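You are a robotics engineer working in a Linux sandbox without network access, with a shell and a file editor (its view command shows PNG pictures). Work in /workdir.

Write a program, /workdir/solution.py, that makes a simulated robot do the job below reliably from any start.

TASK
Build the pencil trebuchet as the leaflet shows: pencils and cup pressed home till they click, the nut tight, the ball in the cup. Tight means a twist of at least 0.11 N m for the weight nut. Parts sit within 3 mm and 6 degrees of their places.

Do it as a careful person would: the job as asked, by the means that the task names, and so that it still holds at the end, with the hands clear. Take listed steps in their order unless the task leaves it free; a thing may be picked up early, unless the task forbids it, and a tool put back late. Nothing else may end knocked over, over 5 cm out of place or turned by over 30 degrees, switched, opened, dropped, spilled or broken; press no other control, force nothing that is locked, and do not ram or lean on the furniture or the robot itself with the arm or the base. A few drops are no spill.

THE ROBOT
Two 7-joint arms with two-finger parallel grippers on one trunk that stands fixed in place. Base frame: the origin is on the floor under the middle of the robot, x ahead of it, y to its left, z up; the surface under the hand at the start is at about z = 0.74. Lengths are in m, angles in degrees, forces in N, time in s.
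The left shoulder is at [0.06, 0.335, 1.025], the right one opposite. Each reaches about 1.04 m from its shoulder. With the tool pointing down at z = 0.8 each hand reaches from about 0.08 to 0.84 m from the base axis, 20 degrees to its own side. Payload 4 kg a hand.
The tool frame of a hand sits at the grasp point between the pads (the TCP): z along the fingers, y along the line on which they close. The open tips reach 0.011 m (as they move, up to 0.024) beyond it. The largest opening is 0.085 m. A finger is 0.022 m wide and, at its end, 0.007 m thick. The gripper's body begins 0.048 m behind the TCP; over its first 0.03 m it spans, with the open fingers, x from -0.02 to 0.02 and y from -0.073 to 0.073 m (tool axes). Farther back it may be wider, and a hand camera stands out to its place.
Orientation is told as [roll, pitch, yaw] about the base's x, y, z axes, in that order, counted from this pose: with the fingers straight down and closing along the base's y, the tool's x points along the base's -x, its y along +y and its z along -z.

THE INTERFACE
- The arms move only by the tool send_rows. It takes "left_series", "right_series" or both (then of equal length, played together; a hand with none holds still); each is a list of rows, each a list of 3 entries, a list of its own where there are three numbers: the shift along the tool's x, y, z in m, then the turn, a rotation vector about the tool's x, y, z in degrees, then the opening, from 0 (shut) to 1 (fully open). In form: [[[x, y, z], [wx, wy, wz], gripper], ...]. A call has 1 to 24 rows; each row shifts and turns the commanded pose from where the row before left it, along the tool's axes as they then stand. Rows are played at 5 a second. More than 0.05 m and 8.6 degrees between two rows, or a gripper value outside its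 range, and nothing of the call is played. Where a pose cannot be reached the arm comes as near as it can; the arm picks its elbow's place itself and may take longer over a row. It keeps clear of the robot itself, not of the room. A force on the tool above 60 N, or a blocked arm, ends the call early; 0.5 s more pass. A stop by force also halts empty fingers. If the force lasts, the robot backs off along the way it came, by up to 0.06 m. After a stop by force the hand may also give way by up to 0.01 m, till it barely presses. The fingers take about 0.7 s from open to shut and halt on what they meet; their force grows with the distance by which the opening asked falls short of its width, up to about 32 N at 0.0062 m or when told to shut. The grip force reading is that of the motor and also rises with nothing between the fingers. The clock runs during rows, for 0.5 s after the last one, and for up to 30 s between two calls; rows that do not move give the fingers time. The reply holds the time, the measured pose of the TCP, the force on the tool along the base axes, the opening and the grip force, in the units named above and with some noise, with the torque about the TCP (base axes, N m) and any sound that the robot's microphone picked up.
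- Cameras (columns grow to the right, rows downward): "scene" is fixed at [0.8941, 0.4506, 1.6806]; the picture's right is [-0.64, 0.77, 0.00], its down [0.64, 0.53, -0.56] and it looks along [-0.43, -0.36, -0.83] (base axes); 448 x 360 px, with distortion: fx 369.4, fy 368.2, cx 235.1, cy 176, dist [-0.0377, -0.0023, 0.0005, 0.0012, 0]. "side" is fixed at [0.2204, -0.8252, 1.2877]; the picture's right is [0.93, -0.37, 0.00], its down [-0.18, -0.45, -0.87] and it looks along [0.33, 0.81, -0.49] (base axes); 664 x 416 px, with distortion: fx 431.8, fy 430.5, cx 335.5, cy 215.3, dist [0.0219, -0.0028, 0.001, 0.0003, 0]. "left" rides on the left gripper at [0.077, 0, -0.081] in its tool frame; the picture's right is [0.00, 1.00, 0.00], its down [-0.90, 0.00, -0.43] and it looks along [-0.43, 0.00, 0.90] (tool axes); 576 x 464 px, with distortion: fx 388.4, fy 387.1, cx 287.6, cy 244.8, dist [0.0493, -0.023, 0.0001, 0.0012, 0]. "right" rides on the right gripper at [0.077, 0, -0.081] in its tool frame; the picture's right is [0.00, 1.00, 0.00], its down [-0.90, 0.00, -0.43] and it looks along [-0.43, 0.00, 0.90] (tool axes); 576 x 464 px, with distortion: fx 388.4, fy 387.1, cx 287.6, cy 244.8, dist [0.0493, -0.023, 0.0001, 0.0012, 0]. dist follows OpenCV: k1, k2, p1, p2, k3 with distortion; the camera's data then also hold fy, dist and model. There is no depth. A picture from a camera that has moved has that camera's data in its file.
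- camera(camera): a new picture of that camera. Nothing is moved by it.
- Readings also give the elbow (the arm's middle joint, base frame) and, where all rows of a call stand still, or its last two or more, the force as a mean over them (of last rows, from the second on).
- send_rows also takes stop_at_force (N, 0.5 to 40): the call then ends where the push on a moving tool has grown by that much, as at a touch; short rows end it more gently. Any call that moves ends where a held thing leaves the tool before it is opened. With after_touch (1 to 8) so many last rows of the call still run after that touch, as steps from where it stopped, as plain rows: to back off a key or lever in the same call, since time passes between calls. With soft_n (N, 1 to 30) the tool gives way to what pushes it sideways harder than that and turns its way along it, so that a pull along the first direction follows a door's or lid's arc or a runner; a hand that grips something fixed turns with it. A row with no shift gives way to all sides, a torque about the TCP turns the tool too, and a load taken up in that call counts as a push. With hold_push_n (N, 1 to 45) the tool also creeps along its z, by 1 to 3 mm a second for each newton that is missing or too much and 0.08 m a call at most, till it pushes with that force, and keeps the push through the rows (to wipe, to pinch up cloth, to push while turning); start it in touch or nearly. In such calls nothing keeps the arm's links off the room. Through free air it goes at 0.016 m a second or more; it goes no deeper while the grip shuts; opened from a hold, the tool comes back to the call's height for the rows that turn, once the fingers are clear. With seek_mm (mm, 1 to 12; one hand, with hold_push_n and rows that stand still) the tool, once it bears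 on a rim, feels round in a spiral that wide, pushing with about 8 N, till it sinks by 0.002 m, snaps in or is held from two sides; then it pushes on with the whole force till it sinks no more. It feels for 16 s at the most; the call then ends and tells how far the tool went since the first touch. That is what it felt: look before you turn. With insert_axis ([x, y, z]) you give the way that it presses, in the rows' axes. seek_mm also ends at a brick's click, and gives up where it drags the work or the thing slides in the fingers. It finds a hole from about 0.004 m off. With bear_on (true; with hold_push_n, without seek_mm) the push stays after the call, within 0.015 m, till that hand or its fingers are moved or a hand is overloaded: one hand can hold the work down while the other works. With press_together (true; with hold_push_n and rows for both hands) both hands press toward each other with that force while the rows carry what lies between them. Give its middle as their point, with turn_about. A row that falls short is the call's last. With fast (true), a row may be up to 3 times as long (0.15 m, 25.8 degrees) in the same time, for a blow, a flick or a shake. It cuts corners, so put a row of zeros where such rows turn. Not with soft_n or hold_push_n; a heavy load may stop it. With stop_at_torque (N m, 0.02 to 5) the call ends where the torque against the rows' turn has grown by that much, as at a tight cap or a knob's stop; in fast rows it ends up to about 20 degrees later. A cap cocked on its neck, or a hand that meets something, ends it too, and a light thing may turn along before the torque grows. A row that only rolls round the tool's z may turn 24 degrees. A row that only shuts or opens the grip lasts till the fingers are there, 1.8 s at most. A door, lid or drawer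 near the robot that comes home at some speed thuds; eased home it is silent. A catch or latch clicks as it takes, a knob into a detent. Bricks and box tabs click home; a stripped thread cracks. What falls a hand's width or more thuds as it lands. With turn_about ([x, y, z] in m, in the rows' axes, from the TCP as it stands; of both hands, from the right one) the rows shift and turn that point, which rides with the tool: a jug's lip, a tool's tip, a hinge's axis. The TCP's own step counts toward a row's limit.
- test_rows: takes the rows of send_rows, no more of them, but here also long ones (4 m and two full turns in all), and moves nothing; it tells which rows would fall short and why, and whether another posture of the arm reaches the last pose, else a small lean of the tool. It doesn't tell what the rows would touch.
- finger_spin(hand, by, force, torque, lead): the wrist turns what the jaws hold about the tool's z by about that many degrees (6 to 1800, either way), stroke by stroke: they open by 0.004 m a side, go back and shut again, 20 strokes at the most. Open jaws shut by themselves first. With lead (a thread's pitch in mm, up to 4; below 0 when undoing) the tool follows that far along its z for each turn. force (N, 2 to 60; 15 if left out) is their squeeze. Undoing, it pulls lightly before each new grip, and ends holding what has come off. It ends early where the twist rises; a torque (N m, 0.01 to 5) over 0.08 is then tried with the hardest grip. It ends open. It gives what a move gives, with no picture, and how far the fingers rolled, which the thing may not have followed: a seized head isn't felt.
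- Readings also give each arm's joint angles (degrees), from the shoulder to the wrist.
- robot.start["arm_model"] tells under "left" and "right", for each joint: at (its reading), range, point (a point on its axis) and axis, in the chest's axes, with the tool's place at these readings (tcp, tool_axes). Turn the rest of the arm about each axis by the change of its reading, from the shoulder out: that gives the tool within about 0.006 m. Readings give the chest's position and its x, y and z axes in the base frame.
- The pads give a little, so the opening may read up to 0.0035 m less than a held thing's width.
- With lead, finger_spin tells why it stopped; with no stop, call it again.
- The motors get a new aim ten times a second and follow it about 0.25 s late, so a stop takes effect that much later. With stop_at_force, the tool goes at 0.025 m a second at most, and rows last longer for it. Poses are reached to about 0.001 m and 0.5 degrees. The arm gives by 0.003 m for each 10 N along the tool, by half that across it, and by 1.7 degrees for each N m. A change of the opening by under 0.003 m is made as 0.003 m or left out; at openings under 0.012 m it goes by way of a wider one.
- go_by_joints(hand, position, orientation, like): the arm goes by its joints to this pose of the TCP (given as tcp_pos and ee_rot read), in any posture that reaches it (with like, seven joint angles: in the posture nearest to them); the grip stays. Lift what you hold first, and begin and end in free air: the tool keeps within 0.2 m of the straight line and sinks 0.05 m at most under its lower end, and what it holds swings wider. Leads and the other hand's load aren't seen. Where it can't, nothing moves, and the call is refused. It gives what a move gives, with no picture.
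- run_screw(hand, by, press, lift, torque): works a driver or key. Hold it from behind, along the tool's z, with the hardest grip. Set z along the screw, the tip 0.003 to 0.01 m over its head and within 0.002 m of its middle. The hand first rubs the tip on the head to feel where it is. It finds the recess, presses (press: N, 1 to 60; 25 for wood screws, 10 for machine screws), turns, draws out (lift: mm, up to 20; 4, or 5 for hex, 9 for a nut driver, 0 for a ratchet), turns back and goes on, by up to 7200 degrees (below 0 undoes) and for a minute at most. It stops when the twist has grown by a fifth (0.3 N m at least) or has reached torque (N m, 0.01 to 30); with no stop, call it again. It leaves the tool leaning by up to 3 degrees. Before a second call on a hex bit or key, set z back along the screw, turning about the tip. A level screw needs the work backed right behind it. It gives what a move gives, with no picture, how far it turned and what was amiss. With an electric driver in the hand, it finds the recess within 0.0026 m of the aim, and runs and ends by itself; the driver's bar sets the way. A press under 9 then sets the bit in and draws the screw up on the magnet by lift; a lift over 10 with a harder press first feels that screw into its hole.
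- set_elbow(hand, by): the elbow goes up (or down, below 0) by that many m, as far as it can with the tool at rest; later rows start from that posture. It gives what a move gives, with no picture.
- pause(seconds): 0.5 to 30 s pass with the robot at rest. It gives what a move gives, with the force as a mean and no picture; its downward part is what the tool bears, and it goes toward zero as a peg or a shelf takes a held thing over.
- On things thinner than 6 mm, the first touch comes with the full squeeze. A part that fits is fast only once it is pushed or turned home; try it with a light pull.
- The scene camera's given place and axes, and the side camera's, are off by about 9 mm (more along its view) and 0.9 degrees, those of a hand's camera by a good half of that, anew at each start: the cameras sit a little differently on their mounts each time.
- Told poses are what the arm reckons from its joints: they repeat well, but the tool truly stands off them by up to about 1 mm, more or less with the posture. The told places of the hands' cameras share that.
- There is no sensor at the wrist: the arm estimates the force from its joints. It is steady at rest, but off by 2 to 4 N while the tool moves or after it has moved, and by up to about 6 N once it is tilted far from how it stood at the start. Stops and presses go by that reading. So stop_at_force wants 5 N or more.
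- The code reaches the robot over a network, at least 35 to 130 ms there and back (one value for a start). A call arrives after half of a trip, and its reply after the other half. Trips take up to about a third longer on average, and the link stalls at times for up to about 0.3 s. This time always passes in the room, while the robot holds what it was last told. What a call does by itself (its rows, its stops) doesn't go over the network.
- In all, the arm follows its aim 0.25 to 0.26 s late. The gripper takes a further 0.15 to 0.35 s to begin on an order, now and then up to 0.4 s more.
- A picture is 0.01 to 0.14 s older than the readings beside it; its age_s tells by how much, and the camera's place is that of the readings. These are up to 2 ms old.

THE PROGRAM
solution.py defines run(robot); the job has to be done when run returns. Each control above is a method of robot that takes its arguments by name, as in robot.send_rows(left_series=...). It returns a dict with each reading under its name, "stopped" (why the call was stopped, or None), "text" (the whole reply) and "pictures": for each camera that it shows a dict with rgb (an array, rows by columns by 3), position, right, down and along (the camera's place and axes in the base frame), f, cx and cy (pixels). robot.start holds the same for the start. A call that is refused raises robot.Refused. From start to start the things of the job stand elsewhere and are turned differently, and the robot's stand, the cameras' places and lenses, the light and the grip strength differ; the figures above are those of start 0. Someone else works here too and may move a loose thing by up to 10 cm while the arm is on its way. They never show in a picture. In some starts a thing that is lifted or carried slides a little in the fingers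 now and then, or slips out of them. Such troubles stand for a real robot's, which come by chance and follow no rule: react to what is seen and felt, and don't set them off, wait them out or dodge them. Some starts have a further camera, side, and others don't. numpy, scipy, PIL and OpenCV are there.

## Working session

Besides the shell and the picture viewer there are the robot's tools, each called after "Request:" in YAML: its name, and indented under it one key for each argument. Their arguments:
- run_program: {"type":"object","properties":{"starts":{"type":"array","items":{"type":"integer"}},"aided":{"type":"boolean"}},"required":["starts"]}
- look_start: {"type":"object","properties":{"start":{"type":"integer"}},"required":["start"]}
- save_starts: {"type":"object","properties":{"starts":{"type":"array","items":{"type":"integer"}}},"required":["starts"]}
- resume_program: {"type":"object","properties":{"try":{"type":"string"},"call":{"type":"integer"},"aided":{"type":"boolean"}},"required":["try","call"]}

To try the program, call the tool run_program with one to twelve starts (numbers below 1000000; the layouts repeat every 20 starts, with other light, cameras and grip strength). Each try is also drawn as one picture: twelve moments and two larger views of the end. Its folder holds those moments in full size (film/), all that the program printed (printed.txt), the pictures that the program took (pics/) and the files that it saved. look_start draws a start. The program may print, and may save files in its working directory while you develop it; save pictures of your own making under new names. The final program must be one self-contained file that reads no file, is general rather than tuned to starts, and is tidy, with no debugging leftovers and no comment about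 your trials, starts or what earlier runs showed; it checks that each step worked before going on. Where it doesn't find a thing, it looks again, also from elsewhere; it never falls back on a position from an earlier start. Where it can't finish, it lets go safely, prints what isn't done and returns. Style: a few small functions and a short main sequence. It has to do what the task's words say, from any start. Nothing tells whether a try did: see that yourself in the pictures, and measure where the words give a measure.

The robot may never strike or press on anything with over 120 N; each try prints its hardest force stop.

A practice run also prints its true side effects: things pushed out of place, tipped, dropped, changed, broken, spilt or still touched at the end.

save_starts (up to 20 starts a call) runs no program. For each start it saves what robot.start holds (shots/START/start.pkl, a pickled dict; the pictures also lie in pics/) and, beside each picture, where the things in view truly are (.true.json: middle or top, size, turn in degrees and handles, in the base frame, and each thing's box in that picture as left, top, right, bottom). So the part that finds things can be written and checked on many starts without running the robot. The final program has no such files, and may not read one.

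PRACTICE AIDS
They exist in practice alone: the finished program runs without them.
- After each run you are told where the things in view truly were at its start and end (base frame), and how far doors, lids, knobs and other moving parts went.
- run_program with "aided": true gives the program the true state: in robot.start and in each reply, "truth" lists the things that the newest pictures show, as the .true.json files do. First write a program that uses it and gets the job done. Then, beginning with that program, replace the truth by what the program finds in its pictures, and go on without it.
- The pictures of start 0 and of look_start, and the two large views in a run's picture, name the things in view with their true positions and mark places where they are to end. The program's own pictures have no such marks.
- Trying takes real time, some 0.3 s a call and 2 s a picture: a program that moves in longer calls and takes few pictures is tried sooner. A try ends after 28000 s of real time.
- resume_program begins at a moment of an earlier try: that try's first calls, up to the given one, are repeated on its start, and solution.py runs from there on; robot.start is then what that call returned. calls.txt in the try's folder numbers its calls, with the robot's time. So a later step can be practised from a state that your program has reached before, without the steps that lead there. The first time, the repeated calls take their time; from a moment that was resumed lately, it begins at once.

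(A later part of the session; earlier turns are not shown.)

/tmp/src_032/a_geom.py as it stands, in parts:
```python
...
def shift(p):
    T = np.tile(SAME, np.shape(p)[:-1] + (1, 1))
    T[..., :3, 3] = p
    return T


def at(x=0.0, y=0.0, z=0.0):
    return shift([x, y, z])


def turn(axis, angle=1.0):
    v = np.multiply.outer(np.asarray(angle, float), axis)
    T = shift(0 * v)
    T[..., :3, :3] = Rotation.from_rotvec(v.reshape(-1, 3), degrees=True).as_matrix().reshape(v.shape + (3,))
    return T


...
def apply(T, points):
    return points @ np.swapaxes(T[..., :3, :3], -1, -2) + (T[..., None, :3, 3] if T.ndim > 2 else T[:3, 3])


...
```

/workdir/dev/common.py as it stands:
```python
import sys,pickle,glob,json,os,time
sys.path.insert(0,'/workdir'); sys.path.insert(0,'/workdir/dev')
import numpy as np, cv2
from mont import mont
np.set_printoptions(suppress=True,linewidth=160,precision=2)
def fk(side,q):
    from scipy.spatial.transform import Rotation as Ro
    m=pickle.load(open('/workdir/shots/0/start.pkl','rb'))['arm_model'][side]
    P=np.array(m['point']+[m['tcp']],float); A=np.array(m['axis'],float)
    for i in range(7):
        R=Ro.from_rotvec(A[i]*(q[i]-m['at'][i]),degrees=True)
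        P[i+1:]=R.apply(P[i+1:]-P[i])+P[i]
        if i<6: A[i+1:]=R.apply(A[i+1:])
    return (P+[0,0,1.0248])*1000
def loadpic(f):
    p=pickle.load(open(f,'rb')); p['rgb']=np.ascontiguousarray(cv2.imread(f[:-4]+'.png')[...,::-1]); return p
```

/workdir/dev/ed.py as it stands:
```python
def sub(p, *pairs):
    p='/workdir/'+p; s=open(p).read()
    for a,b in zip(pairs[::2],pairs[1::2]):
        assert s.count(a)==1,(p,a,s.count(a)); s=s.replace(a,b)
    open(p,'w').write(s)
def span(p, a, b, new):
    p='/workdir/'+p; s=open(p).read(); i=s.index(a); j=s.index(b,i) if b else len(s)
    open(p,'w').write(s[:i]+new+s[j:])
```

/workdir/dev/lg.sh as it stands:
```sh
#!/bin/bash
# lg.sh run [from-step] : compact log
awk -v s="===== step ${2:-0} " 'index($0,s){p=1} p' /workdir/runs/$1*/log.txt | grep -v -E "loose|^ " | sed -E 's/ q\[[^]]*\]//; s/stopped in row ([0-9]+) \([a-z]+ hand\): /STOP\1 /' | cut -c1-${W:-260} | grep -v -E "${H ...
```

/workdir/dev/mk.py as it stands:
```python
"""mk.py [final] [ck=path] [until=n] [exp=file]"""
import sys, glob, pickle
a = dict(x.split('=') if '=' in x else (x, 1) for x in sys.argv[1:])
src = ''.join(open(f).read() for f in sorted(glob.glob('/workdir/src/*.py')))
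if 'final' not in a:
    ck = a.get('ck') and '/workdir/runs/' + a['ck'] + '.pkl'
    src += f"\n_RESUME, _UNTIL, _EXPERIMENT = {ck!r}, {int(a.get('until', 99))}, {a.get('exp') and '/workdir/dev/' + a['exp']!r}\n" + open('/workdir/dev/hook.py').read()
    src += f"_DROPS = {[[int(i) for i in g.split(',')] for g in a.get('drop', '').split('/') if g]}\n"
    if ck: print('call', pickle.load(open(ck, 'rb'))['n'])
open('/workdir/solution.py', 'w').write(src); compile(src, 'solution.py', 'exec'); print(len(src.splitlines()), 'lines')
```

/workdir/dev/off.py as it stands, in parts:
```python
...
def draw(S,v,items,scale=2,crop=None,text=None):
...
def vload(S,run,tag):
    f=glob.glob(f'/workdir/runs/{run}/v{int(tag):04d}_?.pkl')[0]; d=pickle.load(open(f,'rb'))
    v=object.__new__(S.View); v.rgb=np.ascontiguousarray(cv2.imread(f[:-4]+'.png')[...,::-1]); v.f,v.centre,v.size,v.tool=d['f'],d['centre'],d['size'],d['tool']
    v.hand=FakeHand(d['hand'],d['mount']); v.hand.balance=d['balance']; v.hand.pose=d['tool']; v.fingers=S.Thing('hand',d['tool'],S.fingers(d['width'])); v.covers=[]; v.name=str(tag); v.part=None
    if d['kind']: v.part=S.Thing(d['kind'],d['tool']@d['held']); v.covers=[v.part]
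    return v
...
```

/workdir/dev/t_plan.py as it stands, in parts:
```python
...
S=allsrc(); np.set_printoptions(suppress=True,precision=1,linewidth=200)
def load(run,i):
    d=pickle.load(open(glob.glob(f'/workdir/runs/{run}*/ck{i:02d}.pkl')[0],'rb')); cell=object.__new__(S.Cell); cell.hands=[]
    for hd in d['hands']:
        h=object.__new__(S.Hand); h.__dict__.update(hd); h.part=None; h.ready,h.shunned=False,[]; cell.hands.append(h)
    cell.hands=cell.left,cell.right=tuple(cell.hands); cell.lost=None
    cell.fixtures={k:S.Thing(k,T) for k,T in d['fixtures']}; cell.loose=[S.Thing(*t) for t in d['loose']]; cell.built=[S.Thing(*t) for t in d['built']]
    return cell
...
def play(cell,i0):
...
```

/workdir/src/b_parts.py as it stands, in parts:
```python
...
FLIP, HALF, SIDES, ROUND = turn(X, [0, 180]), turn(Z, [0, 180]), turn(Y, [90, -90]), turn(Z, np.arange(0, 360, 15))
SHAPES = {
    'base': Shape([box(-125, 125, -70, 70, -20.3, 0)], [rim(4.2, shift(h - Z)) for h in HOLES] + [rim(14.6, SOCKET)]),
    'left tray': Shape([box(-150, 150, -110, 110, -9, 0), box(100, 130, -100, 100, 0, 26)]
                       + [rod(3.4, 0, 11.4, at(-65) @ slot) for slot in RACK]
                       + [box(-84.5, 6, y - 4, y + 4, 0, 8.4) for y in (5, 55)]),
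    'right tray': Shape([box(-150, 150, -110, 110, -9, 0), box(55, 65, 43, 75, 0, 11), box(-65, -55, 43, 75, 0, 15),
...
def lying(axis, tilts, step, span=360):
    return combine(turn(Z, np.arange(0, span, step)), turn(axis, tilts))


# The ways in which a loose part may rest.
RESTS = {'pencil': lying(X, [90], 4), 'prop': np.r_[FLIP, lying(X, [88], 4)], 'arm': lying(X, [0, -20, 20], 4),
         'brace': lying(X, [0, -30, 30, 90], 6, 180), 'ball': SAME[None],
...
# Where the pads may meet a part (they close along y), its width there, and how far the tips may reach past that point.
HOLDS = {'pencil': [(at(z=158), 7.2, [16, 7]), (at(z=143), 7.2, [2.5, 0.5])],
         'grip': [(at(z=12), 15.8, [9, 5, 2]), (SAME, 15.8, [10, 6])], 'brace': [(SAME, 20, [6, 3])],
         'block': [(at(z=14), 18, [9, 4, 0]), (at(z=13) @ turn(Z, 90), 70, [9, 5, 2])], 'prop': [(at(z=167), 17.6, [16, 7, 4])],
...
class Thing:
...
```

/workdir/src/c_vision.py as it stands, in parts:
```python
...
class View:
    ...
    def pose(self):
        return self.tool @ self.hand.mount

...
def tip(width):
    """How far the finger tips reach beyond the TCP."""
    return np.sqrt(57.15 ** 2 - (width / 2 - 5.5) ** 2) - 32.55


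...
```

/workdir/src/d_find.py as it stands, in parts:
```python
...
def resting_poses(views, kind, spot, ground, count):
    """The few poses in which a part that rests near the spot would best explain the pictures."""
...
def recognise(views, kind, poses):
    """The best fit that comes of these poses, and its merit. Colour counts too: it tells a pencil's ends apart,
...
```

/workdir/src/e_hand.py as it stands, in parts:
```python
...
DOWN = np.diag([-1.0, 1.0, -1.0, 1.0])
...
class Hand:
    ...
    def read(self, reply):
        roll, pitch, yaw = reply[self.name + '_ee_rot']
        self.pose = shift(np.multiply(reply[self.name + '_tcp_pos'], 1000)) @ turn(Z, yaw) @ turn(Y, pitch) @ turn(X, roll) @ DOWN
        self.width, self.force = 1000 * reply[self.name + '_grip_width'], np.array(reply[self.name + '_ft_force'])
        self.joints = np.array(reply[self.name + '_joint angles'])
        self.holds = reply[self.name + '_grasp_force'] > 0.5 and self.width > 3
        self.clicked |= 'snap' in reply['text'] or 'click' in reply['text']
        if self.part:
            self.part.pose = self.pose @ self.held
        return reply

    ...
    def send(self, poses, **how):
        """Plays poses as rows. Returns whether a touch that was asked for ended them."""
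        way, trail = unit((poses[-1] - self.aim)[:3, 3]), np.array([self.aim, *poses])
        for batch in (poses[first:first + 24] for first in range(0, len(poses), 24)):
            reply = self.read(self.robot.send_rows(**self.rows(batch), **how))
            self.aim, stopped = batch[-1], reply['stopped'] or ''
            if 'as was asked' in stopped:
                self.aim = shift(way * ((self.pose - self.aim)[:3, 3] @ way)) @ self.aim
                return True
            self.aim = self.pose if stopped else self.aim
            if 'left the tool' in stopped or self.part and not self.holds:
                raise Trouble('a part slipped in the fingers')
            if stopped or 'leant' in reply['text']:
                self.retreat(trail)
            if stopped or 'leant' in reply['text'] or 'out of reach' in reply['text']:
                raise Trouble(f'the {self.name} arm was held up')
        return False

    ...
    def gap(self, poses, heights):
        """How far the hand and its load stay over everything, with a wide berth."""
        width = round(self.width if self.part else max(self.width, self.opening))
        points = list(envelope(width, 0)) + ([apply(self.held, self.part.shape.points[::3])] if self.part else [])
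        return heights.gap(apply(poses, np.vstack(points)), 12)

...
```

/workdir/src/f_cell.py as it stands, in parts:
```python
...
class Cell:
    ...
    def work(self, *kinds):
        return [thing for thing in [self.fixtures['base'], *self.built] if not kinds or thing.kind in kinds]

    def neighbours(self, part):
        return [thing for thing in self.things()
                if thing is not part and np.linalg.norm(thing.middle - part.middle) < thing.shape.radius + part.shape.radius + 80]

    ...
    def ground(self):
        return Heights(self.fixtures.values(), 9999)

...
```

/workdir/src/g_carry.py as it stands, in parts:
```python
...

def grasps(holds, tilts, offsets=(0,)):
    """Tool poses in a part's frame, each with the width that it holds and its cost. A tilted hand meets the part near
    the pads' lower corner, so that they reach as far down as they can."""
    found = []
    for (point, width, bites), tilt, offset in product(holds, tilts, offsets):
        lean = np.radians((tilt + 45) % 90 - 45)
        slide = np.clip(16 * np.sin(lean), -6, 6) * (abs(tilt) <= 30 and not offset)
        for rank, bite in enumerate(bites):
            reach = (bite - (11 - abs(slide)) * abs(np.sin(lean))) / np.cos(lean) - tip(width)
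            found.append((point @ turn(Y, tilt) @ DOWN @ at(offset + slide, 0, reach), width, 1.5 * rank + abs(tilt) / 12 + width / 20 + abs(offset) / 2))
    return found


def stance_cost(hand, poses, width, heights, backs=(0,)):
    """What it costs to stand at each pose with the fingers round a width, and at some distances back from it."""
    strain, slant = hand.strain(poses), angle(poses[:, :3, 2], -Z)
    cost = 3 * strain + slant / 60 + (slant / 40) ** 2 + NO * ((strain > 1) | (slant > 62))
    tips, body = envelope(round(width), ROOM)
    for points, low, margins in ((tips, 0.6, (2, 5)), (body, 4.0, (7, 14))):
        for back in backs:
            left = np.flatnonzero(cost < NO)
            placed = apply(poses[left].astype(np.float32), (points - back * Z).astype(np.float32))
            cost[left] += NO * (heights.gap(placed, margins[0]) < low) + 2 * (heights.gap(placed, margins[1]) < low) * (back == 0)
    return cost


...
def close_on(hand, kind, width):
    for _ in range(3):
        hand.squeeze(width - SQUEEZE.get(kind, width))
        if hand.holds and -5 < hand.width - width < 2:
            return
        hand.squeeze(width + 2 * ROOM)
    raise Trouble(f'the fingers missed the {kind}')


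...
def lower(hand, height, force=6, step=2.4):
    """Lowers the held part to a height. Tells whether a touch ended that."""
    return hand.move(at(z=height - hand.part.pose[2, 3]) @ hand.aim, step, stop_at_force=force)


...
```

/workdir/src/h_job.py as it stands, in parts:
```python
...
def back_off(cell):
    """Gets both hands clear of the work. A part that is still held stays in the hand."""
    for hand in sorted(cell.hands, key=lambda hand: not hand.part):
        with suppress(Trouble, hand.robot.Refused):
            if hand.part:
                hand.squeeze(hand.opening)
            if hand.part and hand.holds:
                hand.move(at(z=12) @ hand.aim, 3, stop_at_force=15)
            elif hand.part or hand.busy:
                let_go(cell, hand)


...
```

```bash
cd /workdir/dev; HIDE=xxx W=190 ./lg.sh 044_start1006 17 | grep -v -E "set_|\] test" | grep -A45 -m1 "examine" | grep -v -E "send [lr]([2-9]|[0-9][0-9]) \[" | head -30
```

```text
[1082] examine nut True [529.3 -245.1 756.2] z-axis [0.1 -0.1 100. ] 
[1086] locate 1086_r nut 1 merit 0.60 at [529.3 -244.9 756.2] d [0.1 0.3 -0. ] rot [-0. -0. 0.] 
[1091] send r9 force=8 [529.3 -244.9 777.7] r[-0.4 0.2 180. ] F[-2.1 1.4 1.6] w33.4 g0.1 | 
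[1092] send r1 [529.3 -245. 777.7] r[-0.4 0.2 180. ] F[-2.2 1.4 1.6] w24.7 g32.9 | 
[1093] send r1 [529.3 -245. 777.7] r[-0.4 0.2 180. ] F[-2.1 1.3 1.7] w24.7 g32.8 | 
[1096] paus conds=1 | 
[1096] TROUBLE dropped on purpose
[1097] send r1 [565.8 -70.3 972.5] r[-0.5 0.6 -165.9] F[-1.1 0.5 -0.1] w0.0 g26.5 | 
[1097] TROUBLE a part slipped in the fingers
[1098] send r1 [565.8 -70.3 972.5] r[-0.5 0.6 -165.9] F[-1.1 0.6 -0.1] w0.0 g27.0 | 
[1098] TROUBLE a part slipped in the fingers
[1099] send r1 [565.8 -70.3 972.5] r[-0.5 0.6 -165.9] F[-1.2 0.6 0. ] w0.0 g26.2 | 
[1099] TROUBLE a part slipped in the fingers
[1100] send r1 [565.8 -70.3 972.5] r[-0.5 0.6 -165.9] F[-1.2 0.6 0. ] w0.0 g26.5 | 
[1100] TROUBLE a part slipped in the fingers
[1101] send r1 [565.8 -70.3 972.5] r[-0.5 0.6 -165.9] F[-1.2 0.7 -0.1] w0.0 g27.0 | 
[1101] TROUBLE a part slipped in the fingers
[1102] send r1 [565.8 -70.3 972.5] r[-0.5 0.6 -165.9] F[-1.2 0.5 0. ] w9.9 g0.2 | 
[1103] send r1 [565.8 -70.3 972.5] r[-0.5 0.6 -165.9] F[-1.2 0.6 -0.1] w9.9 g0.0 | 
[1122] examine nut True [571. -163.8 756.1] z-axis [0. 0.1 -100. ] 
[1127] locate 1127_r nut 1 merit 0.74 at [569.2 -162.2 756.1] d [-1.8 1.7 0. ] rot [-0. -0. -0.1] 
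[1132] send r9 force=8 [553.4 -146.2 776.2] r[-0.2 -44.9 -45.7] F[-2.3 0.3 2. ] w34.6 g0.1 | 
[1133] send r1 [553.4 -146. 776.2] r[-0.1 -44.9 -45.7] F[-2.2 0.1 1.8] w0.0 g26.8 | 
[1134] send r1 [553.4 -146.1 776.2] r[-0.1 -44.8 -45.7] F[-2.3 0.2 1.7] w0.0 g26.6 | 
[1135] send r1 [553.4 -146.1 776.1] r[-0.1 -44.8 -45.7] F[-2.3 0. 1.3] w33.8 g0.0 | 
[1136] send r1 [553.4 -146.1 776.2] r[-0.1 -44.8 -45.7] F[-2.2 -0.1 1.3] w33.8 g0.1 | 
[1137] send r1 [553.4 -146.1 776.2] r[-0.1 -44.8 -45.7] F[-2.2 0. 1.3] w0.0 g26.5 | 
[1138] send r1 [553.4 -146.1 776.2] r[-0.1 -44.8 -45.7] F[-2.2 0.1 1.2] w0.0 g27.1 | 
[1139] send r1 [553.4 -146.1 776.2] r[-0.1 -44.8 -45.7] F[-2.2 0. 1.2] w33.8 g0.1 | 
```

```bash
cd /workdir/dev; L() { grep -E "^\[($2)\]" ../runs/$1/log.txt | grep -v -E "set_|\] test" | sed -E 's/ q\[[^]]*\]//' | cut -c1-150; echo; }; L 044_start1036 "46[4-9]|470"; L 044_start1039 "44[3-8]|53[0-9]|54[0-1]"; L 044_start1039 "61[3-9]|62[0-9]"; grep -E "examine cup|TROUBLE the cup|locate .* cup" ../runs/044_start1012/log.txt | cut -c1-150; grep -E "examine prop" ../runs/044_start1035/log.txt | head -5 | cut -c1-150
```

```text
[464] send r4 [376.1 156.9 795.6] r[11.2 44.4 -179.2] F[0.5 0.3 1.9] w24.4 g0.1 | 
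[465] send r9 force=8 [400.6 151. 770.7] r[11.2 44.4 -179.2] F[-0.5 0.4 1. ] w24.4 g0.1 | 
[466] send r1 [400.5 150.9 770.6] r[11.2 44.4 -179.2] F[-0.5 0.5 0.9] w14.1 g0.0 | 
[467] send r1 [400.5 151. 770.7] r[11.2 44.4 -179.2] F[-0.3 0.3 1. ] w14.1 g0.1 | 
[468] send r1 [400.6 151. 770.7] r[11.2 44.4 -179.2] F[-0.4 0.4 1. ] w24.4 g0.1 | 
[469] send r1 [400.5 151. 770.7] r[11.2 44.4 -179.2] F[-0.5 0.4 1. ] w24.4 g0.0 | 
[470] send r1 [400.5 151. 770.7] r[11.2 44.4 -179.2] F[-0.4 0.3 1. ] w14.1 g0.0 | 

[443] send r4 [313.9 131.4 795.2] r[10.3 -44.5 -67.5] F[2.7 -0.2 -1.9] w23.6 g0.0 | 
[444] send r9 force=8 [328.6 111.2 770.7] r[10.2 -44.5 -67.5] F[2.1 -0.8 -1.8] w23.6 g0.1 | 
[445] send r1 [328.5 111.4 770.6] r[10.2 -44.4 -67.5] F[2.1 -0.8 -1.7] w13.7 g0.1 | 
[446] send r1 [328.6 111.4 770.6] r[10.2 -44.4 -67.5] F[2.1 -0.9 -1.7] w13.7 g0.0 | 
[447] send r1 [328.5 111.4 770.6] r[10.2 -44.4 -67.5] F[2.1 -0.8 -1.8] w23.6 g0.1 | 
[448] send r1 [328.5 111.4 770.6] r[10.2 -44.4 -67.5] F[2.1 -0.8 -1.6] w23.6 g0.1 | 
[530] send r4 [324.8 107.4 804.3] r[7.6 -15. -62.5] F[-1. 1. -0.4] w23.6 g0.1 | 
[531] send r9 force=8 [332.8 101.7 769.8] r[7.6 -15. -62.5] F[-0.3 1.3 -1. ] w23.6 g0.0 | 
[532] send r1 [332.8 101.9 770.2] r[7.6 -15. -62.5] F[-0.1 1.4 -1.3] w14.4 g3.0 | 
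[533] send r1 [332.9 101.9 770.3] r[7.6 -15. -62.5] F[-0.2 1.4 -1.4] w14.4 g1.8 | 
[535] send r14 [325.1 119.4 810.9] r[-0.2 -15.3 -134.8] F[1.3 1.1 -0.9] w14.4 g2.1 | 
[536] send r4 [325. 119.2 800.7] r[-0.2 -15.3 -134.7] F[1. 0.3 -0.3] w14.4 g2.1 | 
[537] send r4 [327.9 120.4 800.8] r[-0.2 -15.3 -134.7] F[0.6 1.4 -1.1] w14.4 g2.4 | 
[538] send r4 [327. 120. 800.8] r[-0.2 -15.3 -134.7] F[0.7 2.3 -0.6] w14.4 g2.3 | 
[539] send r4 [327.1 119.3 800.5] r[-0.2 -15.3 -134.7] F[1.5 0.3 -0.4] w14.4 g2.4 | 
[540] send r7 force=6 [327.4 119.3 773.1] r[-0.2 -15.3 -134.7] F[-0.4 0.9 -0.9] w14.4 g2.4 | 
[541] send r4 force=6 [327.4 119.7 770.5] r[-0.2 -15.3 -134.7] F[-0.1 0.2 2.7] w14.4 g2.5 | 

[613] send r4 [344.7 129.4 802.5] r[-8.6 -29.8 -130.5] F[2.9 2.2 -0.3] w24.4 g0.1 | 
[614] send r9 force=8 [330. 119. 771.8] r[-8.6 -29.8 -130.5] F[1.3 2.4 0.4] w24.4 g0.0 | 
[615] send r1 [330.1 119. 772. ] r[-8.6 -29.8 -130.5] F[1.4 2.5 0.7] w13.7 g0.1 | 
[616] send r1 [330.1 119. 772. ] r[-8.6 -29.8 -130.5] F[1.4 2.4 0.7] w13.7 g0.1 | 
[617] send r1 [330.1 119. 772. ] r[-8.6 -29.8 -130.5] F[1.4 2.3 0.5] w23.6 g0.0 | 
[618] send r1 [330.1 119. 772. ] r[-8.6 -29.8 -130.5] F[1.3 2.4 0.4] w23.6 g0.0 | 
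[619] send r1 [330.1 119. 772. ] r[-8.6 -29.8 -130.5] F[1.3 2.4 0.5] w13.7 g0.9 | 
[620] send r1 [330.1 119. 772. ] r[-8.6 -29.8 -130.5] F[1.3 2.4 0.5] w13.7 g0.6 | 
[622] send r24 [550.5 119.7 911.7] r[-13.3 52.6 -86.8] F[-1.8 2.5 -1.8] w13.7 g0.5 | 
[622] TROUBLE a part slipped in the fingers
[623] send r1 [551.2 119.1 911.9] r[-13.3 52.5 -86.9] F[-1.7 2.4 -2. ] w13.7 g0.3 | 
[623] TROUBLE a part slipped in the fingers
[624] send r1 [551.2 119.2 912. ] r[-13.3 52.5 -86.9] F[-1.7 2.4 -1.9] w13.7 g0.7 | 
[625] send r4 force=15 [550.7 120. 924.1] r[-13.3 52.5 -86.9] F[-1.9 1.8 -2.3] w13.7 g0.7 | 
[627] send r24 [328.6 119.1 812.5] r[-8.4 -30.2 -130.5] F[2.1 1.4 -2. ] w13.7 g0.3 | 
[627] TROUBLE a part slipped in the fingers
[628] send r1 [327.4 118.8 812.4] r[-8.6 -30.2 -130.4] F[1.6 1.5 -1.5] w13.7 g0.5 | 
[628] TROUBLE a part slipped in the fingers
[629] send r1 [327.5 118.8 812.4] r[-8.6 -30.2 -130.4] F[1.5 1.5 -1.6] w13.7 g0.7 | 

[1172] examine cup True [730.2 -382.9 750. ] z-axis [-0. 0.1 100. ] 
[1178] locate 1178_r cup 1 merit 0.90 at [730.6 -383.6 750. ] d [0.4 -0.8 0. ] rot [0. -0. 0.] 
[1211] examine cup True [668.2 -309.3 750.9] z-axis [15.1 -0.7 98.9] 
[1217] locate 1217_r cup 1 merit 0.80 at [668.4 -309.7 750.9] d [0.2 -0.3 -0. ] rot [-0. 0. 0.2] 
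[1251] examine cup True [363.4 24.9 750. ] z-axis [-0.1 -0.1 100. ] 
[1256] locate 1256_l cup 1 merit 0.89 at [363.5 24.8 750. ] d [0.1 -0.1 0. ] rot [0. -0. 0.] 
[1305] examine cup True [450.8 47.5 776.7] z-axis [3.2 -99.9 0.1] 
[1305] TROUBLE the cup cannot be reached
[1332] examine cup True [451. 47.5 776.7] z-axis [3.3 -99.9 -0. ] 
[1332] TROUBLE the cup cannot be reached
[1357] examine cup True [450.8 47.3 776.7] z-axis [3.4 -99.9 0. ] 
[1357] TROUBLE the cup cannot be reached
[1382] examine cup True [450.9 47.5 777.2] z-axis [3.1 -99.9 -0.6] 
[1386] locate 1386_l cup 1 merit 0.62 at [450.9 47.3 777.2] d [-0.1 -0.2 0. ] rot [0. 0. 0.8] 
[1417] examine cup True [368.8 44.5 754.9] z-axis [-0.8 -100. 1.9] 
[1421] locate 1421_l cup 1 merit 0.65 at [368.9 44.7 754.9] d [0.1 0.2 0. ] rot [-0. -0. 0.6] 
[1459] examine cup True [369.5 44.3 754.9] z-axis [0.7 -100. 0.1] 
[1463] locate 1463_l cup 1 merit 0.58 at [369.5 45.4 754.9] d [-0. 1.1 -0. ] rot [0. 0. 0.5] 
[1463] TROUBLE the cup is not where it was
[1476] examine cup True [369.6 44.3 754.9] z-axis [0.7 -100. 0.2] 
[1484] locate 1484_r cup 1 merit 0.64 at [370. 43.7 754.9] d [0.4 -0.6 -0. ] rot [0. 0. -0.3] 
[1522] examine cup True [623.8 44.5 750. ] z-axis [-0.2 0.1 100. ] 
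[1527] locate 1527_l cup 1 merit 0.88 at [623.7 44.4 750.1] d [-0. -0.2 0. ] rot [0. -0. 0.] 
[1572] locate 1572_l cup 1 merit 0.86 at [489.9 84.2 945.1] d [0.3 -1.1 0.3] rot [0. -0. 0.] 
[1644] locate 1644_r cup 1 merit 0.83 at [490.1 84. 944.8] d [0.5 -1.3 -0. ] rot [0. 0. 0.] 
[1654] locate 1654_r cup 1 merit 0.67 at [490.4 84.1 944.9] d [0.3 0.1 0. ] rot [-0. 0. 0.] 
[866] examine prop False [463.5 -59.2 770.1] z-axis [-34.3 93.7 6.3] TRUE d[-0.5 -3.8 17.9] tilt66 yaw179.0
[980] examine prop False [459.4 -55.2 790.6] z-axis [-35.8 88.5 29.9] TRUE d[3.6 -7.8 -2.6] tilt66 yaw179.0
[1266] examine prop False [462.8 -59.4 769.9] z-axis [-34.7 93.6 6.1] TRUE d[0.2 -3.6 18.1] tilt66 yaw179.0
[1403] examine prop False [463.4 -59.6 770.7] z-axis [-34.6 93.7 5.6] TRUE d[-0.4 -3.4 17.3] tilt66 yaw179.0
[1542] examine prop False [463.2 -59.4 770.2] z-axis [-34.7 93.6 6. ] TRUE d[-0.2 -3.6 17.8] tilt66 yaw179.0
```

```bash
cd /workdir/dev; python3 - <<'E'
from ed import *
span('src/g_carry.py','def grasps','def stance_cost','''def grasps(holds, tilts, offsets=(0,)):
    """Tool poses in a part's frame, each with the width that it holds and its cost. A hand that leans from one of the
    part's axes meets it near the pads' lower corner, so that they reach as far down as they can."""
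    found = []
    for (point, width, bites), tilt, axis in product(holds, tilts, (-90, 0, 90)):
        lean = tilt - axis
        sin, cos = abs(np.sin(np.radians(lean))), np.cos(np.radians(lean))
        slides = [] if abs(lean) > 45 else [2 * np.sign(lean) + lean / 7.5] if lean else offsets
        for slide, (rank, bite) in product(slides, enumerate(bites)):
            reach = (bite - (11 - abs(slide)) * sin) / cos - tip(width)
            found.append((point @ turn(Y, tilt) @ DOWN @ at(slide, 0, reach), width, 1.5 * rank + abs(tilt) / 12 + width / 20 + abs(slide) * (not lean) / 2))
    return found


''')
sub('src/b_parts.py',"[(at(z=158), 7.2, [16, 7]), (at(z=143), 7.2, [2.5, 0.5])],","[(at(z=155), 7.2, [13, 5, 2.5, 0.5])],",
"""RESTS = {'pencil': lying(X, [90], 4), 'prop': np.r_[FLIP, lying(X, [88], 4)], 'arm'""","""LEANING = lying(X, [20, 35, 50, 60, 70, 80, 100, 110, 120, 130, 145, 160], 6)
RESTS = {'pencil': np.r_[lying(X, [90], 4), LEANING], 'prop': np.r_[FLIP, lying(X, [88], 4), LEANING], 'arm'""")
sub('src/e_hand.py',"self.holds = reply[self.name + '_grasp_force'] > 0.5 and self.width > 3","self.grip = reply[self.name + '_grasp_force'] * (self.width > 3)",
"self.part and not self.holds","self.part and self.grip < 0.5")
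sub('src/g_carry.py',"if hand.holds and -5","if hand.grip > 1 and -5")
sub('src/h_job.py',"if hand.part and hand.holds:","if hand.part and hand.grip >= 0.5:")
E
grep -n "holds" ../src/*.py | grep -v HOLDS | cut -c1-140; cat off.py | head -30; ls ../runs/044_start1035/v08[5-9]*.png
```

```text
../src/a_geom.py:137:    """Solids and hole rims. Each edge sample holds its place, its direction and the normals of its two faces."""
../src/c_vision.py:144:    """The small move that puts these things onto the picture, and its merit. The spread holds along the given axes."
../src/g_carry.py:11:def grasps(holds, tilts, offsets=(0,)):
../src/g_carry.py:12:    """Tool poses in a part's frame, each with the width that it holds and its cost. A hand that leans from one of the
../src/g_carry.py:15:    for (point, width, bites), tilt, axis in product(holds, tilts, (-90, 0, 90)):
../src/g_carry.py:193:                onward = option[0] < NO and ways_to_take(hands, Thing(part.kind, goal), grasps(holds, tilts), heights)
../src/h_job.py:194:    """Takes a part for the step, in a grasp in which it can be fitted, and returns the hand that holds it.
from common import *
import types
def build(*names):
    m=types.ModuleType('S'); src=''.join(open(f'/workdir/src/{n}.py').read() for n in names)
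    open('/tmp/S_%d.py'%os.getpid(),'w').write(src); exec(compile(src,'/tmp/S_%d.py'%os.getpid(),'exec'),m.__dict__); return m
class FakeHand:
    def __init__(s,name,mount): s.name=name; s.mount=mount
def views(S,run,tag='',hands=None,mm=1):
    M=S.at(77,0,-81)@S.turn(S.Y,-25.4)@S.turn(S.Z,90)
    hands=hands or {n:FakeHand(n,M) for n in('left','right')}; V=[]
    for f in sorted(glob.glob(f'/workdir/runs/{run}/{tag}*.pkl')):
        if not os.path.exists(f[:-4]+'.png'): continue
        p=loadpic(f); h=hands[p['hand']]; h.pose=p['pose'].copy(); h.pose[:3,3]*=mm; h.width=p['width']*mm; v=S.View(p,h); v.name=os.path.basename(f)[:-4]; V.append(v)
    return V,hands
def draw(S,v,items,scale=2,crop=None,text=None):
    im=cv2.resize(v.rgb[...,::-1],None,fx=scale,fy=scale,interpolation=cv2.INTER_CUBIC); al=[]
    for sh,T,*name in items:
        _,uv,_=v.outline(sh,T); al.append(uv)
        for p in (uv+.5)*scale-.5: cv2.circle(im,tuple(np.round(p*16).astype(int)),10,(255,0,255),-1,cv2.LINE_AA,4)
        if name and len(uv): cv2.putText(im,name[0],tuple((uv.max(0)*scale).astype(int)),0,0.45,(0,0,255),1)
    if crop:
        al=np.concatenate(al); c=((al.min(0)+al.max(0))/2*scale).astype(int) if len(al) else np.array([0,0])
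        im=cv2.copyMakeBorder(im,crop,crop,crop,crop,0)[c[1]+crop//2:c[1]+crop//2+crop,c[0]+crop//2:c[0]+crop//2+crop].copy()
    if text: cv2.putText(im,text,(3,14),0,0.5,(0,255,255),1)
    return im
def truth(run): return pickle.load(open(f'/workdir/runs/{run}/truth.pkl','rb'))
def dims(S,name,build,d0,sets,ps=(3,3,1,.3,.3,2),ds=1.0,reaches=(8,6,4,3,2,2,2),crop=200,scale=3):
    """sets: list of (T, views); shared dimensions"""
    keys=list(d0); cache={}; n=len(sets)
    sets=[(S.refine(V,build(**d0),T,ps,reaches[:4])[0],V) for T,V in sets]
../runs/044_start1035/v0853_r.png
../runs/044_start1035/v0857_r.png
../runs/044_start1035/v0862_r.png
../runs/044_start1035/v0866_r.png
../runs/044_start1035/v0870_r.png
../runs/044_start1035/v0874_r.png
../runs/044_start1035/v0879_r.png
../runs/044_start1035/v0883_r.png
../runs/044_start1035/v0889_l.png
../runs/044_start1035/v0893_l.png
../runs/044_start1035/v0897_l.png
```

```bash
cd /workdir/dev; sed -i 's/product(holds, tilts, (-90, 0, 90))/product(holds, tilts, range(-180, 181, 90))/' ../src/g_carry.py; sed -n '/def vload/,/^def ck/p' off.py | head -14; cat > t_lean.py <<'E'
from off import *
import time
from t_plan import load,S
cell=load('044_start1035',12); ground=cell.ground()
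V=[vload(S,f'044_start1035/v{n}') for n in ('0857_r','0862_r','0866_r')]
part=S.Thing('prop',S.shift([463.5,-59,770])@S.turn(S.X,88)@S.shift(-S.SHAPES['prop'].middle))
for v in V: v.covers=cell.neighbours(part)
t=time.time(); P=S.resting_poses(V,'prop',part.middle,ground,8); print(time.time()-t)
T,m=S.recognise(V,'prop',P); print(S.apply(T,part.shape.middle),T[:3,2]*100,m)
cv2.imwrite('/tmp/a.png',np.hstack([draw(S,v,[(part.shape,T)],1) for v in V]))
E
python3 t_lean.py
```

```text
def vload(S,run,tag):
    f=glob.glob(f'/workdir/runs/{run}/v{int(tag):04d}_?.pkl')[0]; d=pickle.load(open(f,'rb'))
    v=object.__new__(S.View); v.rgb=np.ascontiguousarray(cv2.imread(f[:-4]+'.png')[...,::-1]); v.f,v.centre,v.size,v.tool=d['f'],d['centre'],d['size'],d['tool']
    v.hand=FakeHand(d['hand'],d['mount']); v.hand.balance=d['balance']; v.hand.pose=d['tool']; v.fingers=S.Thing('hand',d['tool'],S.fingers(d['width'])); v.covers=[]; v.name=str(tag); v.part=None
    if d['kind']: v.part=S.Thing(d['kind'],d['tool']@d['held']); v.covers=[v.part]
    return v
def ck(S,run,i):Traceback (most recent call last):
  File "/workdir/dev/t_lean.py", line 5, in <module>
    V=[vload(S,f'044_start1035/v{n}') for n in ('0857_r','0862_r','0866_r')]
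       ~~~~~^^^^^^^^^^^^^^^^^^^^^^^^^
TypeError: vload() missing 1 required positional argument: 'tag'
```

```bash
cd /workdir/dev; sed -i "s/V=\[vload.*/V=[vload(S,'044_start1035',n) for n in (857,862,866)]/" t_lean.py; sed -i 's/h.ready,h.shunned=False,\[\]/h.ready,h.shunned,h.grip=False,[],0/' t_plan.py; python3 t_lean.py; python3 t_plan.py 041_start80 044_start1039 044_start1006
```

```text
20.92812442779541
[462.9 -63.8 788.9] [-34.6  84.   41.8] 0.5427883957222999
041_start80
   grip l1(0.6)@[316. 203.] >>0(0.0) 0s
   weight l58(0.0)@[777. 255.] >45(0.1)[700. 402.]t180 l0(0.0) >>0(0.0) 1s
   cup r10(0.0) >15(0.1)[380. -98.]t0 l0(0.0) >>0(0.0) 0s
   centre [(np.float64(0.9), 'right', [22.0, 0.0, 19.0])]
044_start1039
   block l13(0.0) >15(0.0)[650. 442.]t90 l15(0.0) >15(0.0)[650. 442.]t90 l15(0.0) >15(0.0)[650. 442.]t90 l15(0.0) >15(0.0)[650. 442.]t90 l15(0.0) >15(0.0)[650. 442.]t90 l15(0.0) >15(0.0)[650. 442.]t90 l15(0.0) >15(0.0)[650. 442.]t90 l15(0.0) >15(0.0)[650. 442.]t90 l15(0.0) >15(0.0)[650. 442.]t90 l15(0.0) >15(0.0)[650. 442.]t90 l15(0.0) >15(0.0)[650. 442.]t90 l15(0.0) >15(0.0)[650. 442.]t90 !!! the block cannot be taken 78s
   weight r29(0.0)@[679.  54.] >15(0.0)[ 570. -158.]t90 l60(0.8)@[ 570. -158.] >>30(0.0) 2s
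   cup r5(0.0) >0(0.4)[310. -58.]t0 l0(0.0) >>0(0.0) 0s
   centre [(np.float64(0.9), 'right', [22.0, 0.0, 19.0])]
044_start1006
   grip l14(0.0) >15(0.0)[662. 516.]t90 l45(0.2)@[662. 516.] >45(0.0)[622. 556.]t180 l0(0.0) >>0(0.0) 4s
   cup r3(0.2) >0(0.7)[422. -44.]t0 l0(0.0) >>0(0.0) 0s
   centre [(np.float64(0.9), 'left', [22.0, 0.0, 19.0])]
```

View /tmp/a.png

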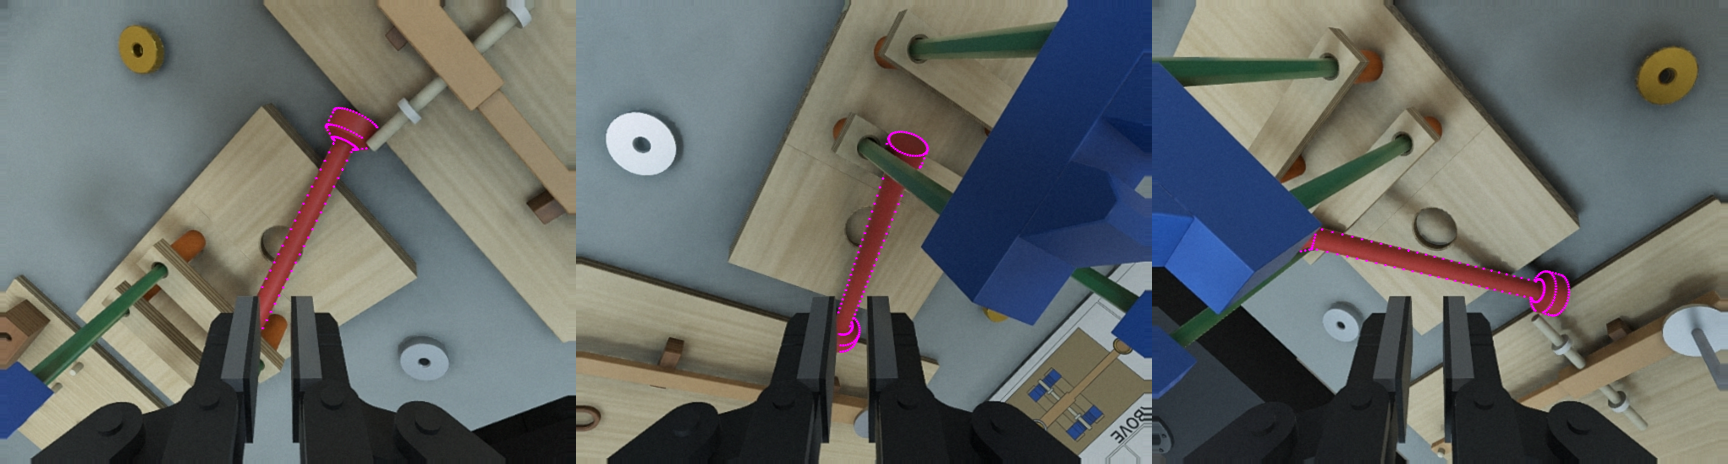

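```bash
cd /workdir/dev; python3 - <<'E'
from ed import *
span('src/g_carry.py','def grasps','def stance_cost','''def grasps(holds, tilts, offsets=(0,)):
    """Tool poses in a part's frame, each with the width that it holds and its cost. A leaning hand meets the part near
    the pads' lower corner, so that they reach as far down as they can. At 45 degrees either corner may be the lower."""
    found = []
    for (point, width, bites), tilt in product(holds, tilts):
        lean = (tilt + 45) % 90 - 45
        sin, cos = abs(np.sin(np.radians(lean))), np.cos(np.radians(lean))
        if lean == -45:
            spots = [(slide, depth, 3 - depth / 2) for slide in (0, -4, 4, -6.5, 6.5, -8, 8) for depth in (4, 1, -1.2)]
        else:
            spots = [(slide, (bite - (11 - abs(slide)) * sin) / cos, 1.5 * rank + abs(slide) * (not lean) / 2)
                     for slide in ([2 * np.sign(lean) + lean / 7.5] if lean else offsets) for rank, bite in enumerate(bites)]
        found += [(point @ turn(Y, tilt) @ DOWN @ at(slide, 0, depth - tip(width)), width, cost + abs(tilt) / 12 + width / 20)
                  for slide, depth, cost in spots]
    return found


''')
sub('src/b_parts.py',"(at(z=12), 15.8, [9, 5, 2])","(at(z=8), 15.8, [5, 1, -2])","[20, 35, 50, 60, 70, 80, 100, 110, 120, 130, 145, 160], 6","[25, 48, 64, 78, 102, 116, 132, 155], 8")
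E
python3 t_lean.py; python3 t_plan.py 041_start80 044_start1039 044_start1006
cat > t_flip.py <<'E'
from t_plan import *
import t_plan
def test(run,i,kind,pose):
    cell=load(run,i); p=[q for q in cell.loose if q.kind==kind][0]
    cell.loose=[q for q in cell.loose if q.kind!=kind or q is p]
    T=pose(p); T=S.at(z=-cell.ground().gap(S.apply(T,p.shape.points),0))@T; p.pose=T
    steps=S.STEPS; S.STEPS=steps[:i+1]; cell.built.append(S.Thing('arm',S.at(2000))) if not cell.work('arm') else 0
    try: play(cell,i)
    finally: S.STEPS=steps
for kind,i in (('nut',17),('cup',18),('grip',7),('block',11),('weight',16)):
    for a in (180,90):
        print(kind,a); test('044_start1033',i,kind,lambda p:S.shift(p.middle)@S.turn(S.Z,30)@S.turn(S.X,a)@S.shift(-p.shape.middle))
E
python3 t_flip.py | grep -v centre
```

```text
10.416804313659668
[462.9 -63.8 788.8] [-34.6  84.   41.8] 0.5462638363511386
041_start80
   grip l1(0.6)@[316. 203.] >>0(0.0) 0s
   weight l58(0.0)@[777. 255.] >45(0.1)[700. 402.]t180 l0(0.0) >>0(0.0) 1s
   cup r10(0.0) >15(0.1)[380. -98.]t0 l0(0.0) >>0(0.0) 1s
   centre [(np.float64(0.9), 'right', [22.0, 0.0, 19.0])]
044_start1039
   block l13(0.0) >15(0.0)[650. 442.]t90 l45(0.0)@[650. 442.] >45(0.1)[690. 442.]t0 l0(0.0) >>0(0.0) 19s
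   weight r29(0.0)@[679.  54.] >15(0.0)[ 570. -158.]t90 l60(0.8)@[ 570. -158.] >>30(0.0) 5s
   cup r5(0.0) >0(0.4)[310. -58.]t0 l0(0.0) >>0(0.0) 1s
   centre [(np.float64(0.9), 'right', [22.0, 0.0, 19.0])]
044_start1006
   grip l31(0.0)@[579. 488.] >60(0.9)[542. 536.]t0 l0(0.0) >>0(0.0) 1s
   cup r3(0.2) >0(0.7)[422. -44.]t0 l0(0.0) >>0(0.0) 1s
   centre [(np.float64(0.9), 'left', [22.0, 0.0, 19.0])]
nut 180
   nut r45(0.0)@[ 556. -396.] >45(0.6)[ 600. -227.]t90 r45(0.0)@[ 600. -227.] >45(0.5)[ 620. -207.]t0 r0(0.0) >>0(0.0) 6s
nut 90
   nut r45(1.0)@[ 556. -396.] >45(0.0)[ 560. -287.]t0 r0(0.0) >>0(0.0) 1s
cup 180
   cup r45(0.0)@[ 409. -278.] >45(0.6)[640. 193.]t90 l45(0.4)@[640. 193.] >45(0.0)[700. 433.]t0 l0(0.0) >>0(0.0) 2s
cup 90
   cup r45(0.0)@[ 409. -278.] >45(0.6)[640. 193.]t0 l0(0.0) >>0(0.0) 1s
grip 180
grip 90
   grip l45(0.9)@[403. 292.] >45(0.5)[640. 193.]t180 l0(0.0) >>0(0.0) 1s
block 180
   block r45(0.0)@[408.  25.] >45(1.0)[ 500. -247.]t90 r45(0.0)@[ 500. -247.] >45(0.7)[360.  93.]t0 r0(0.0) >>0(0.0) 8s
block 90
   block !!! the block cannot be reached 1s
weight 180
weight 90
   weight r45(0.0)@[ 448. -335.] >45(0.5)[ 600. -207.]t0 r0(0.0) >>0(0.0) 1s
```

```bash
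cd /workdir/dev; python3 mk.py drop=0,1,2,3/4,5,6,7/8,9/10,11/12/13/14,15,16/17/18/19
```

```text
1621 lines
```

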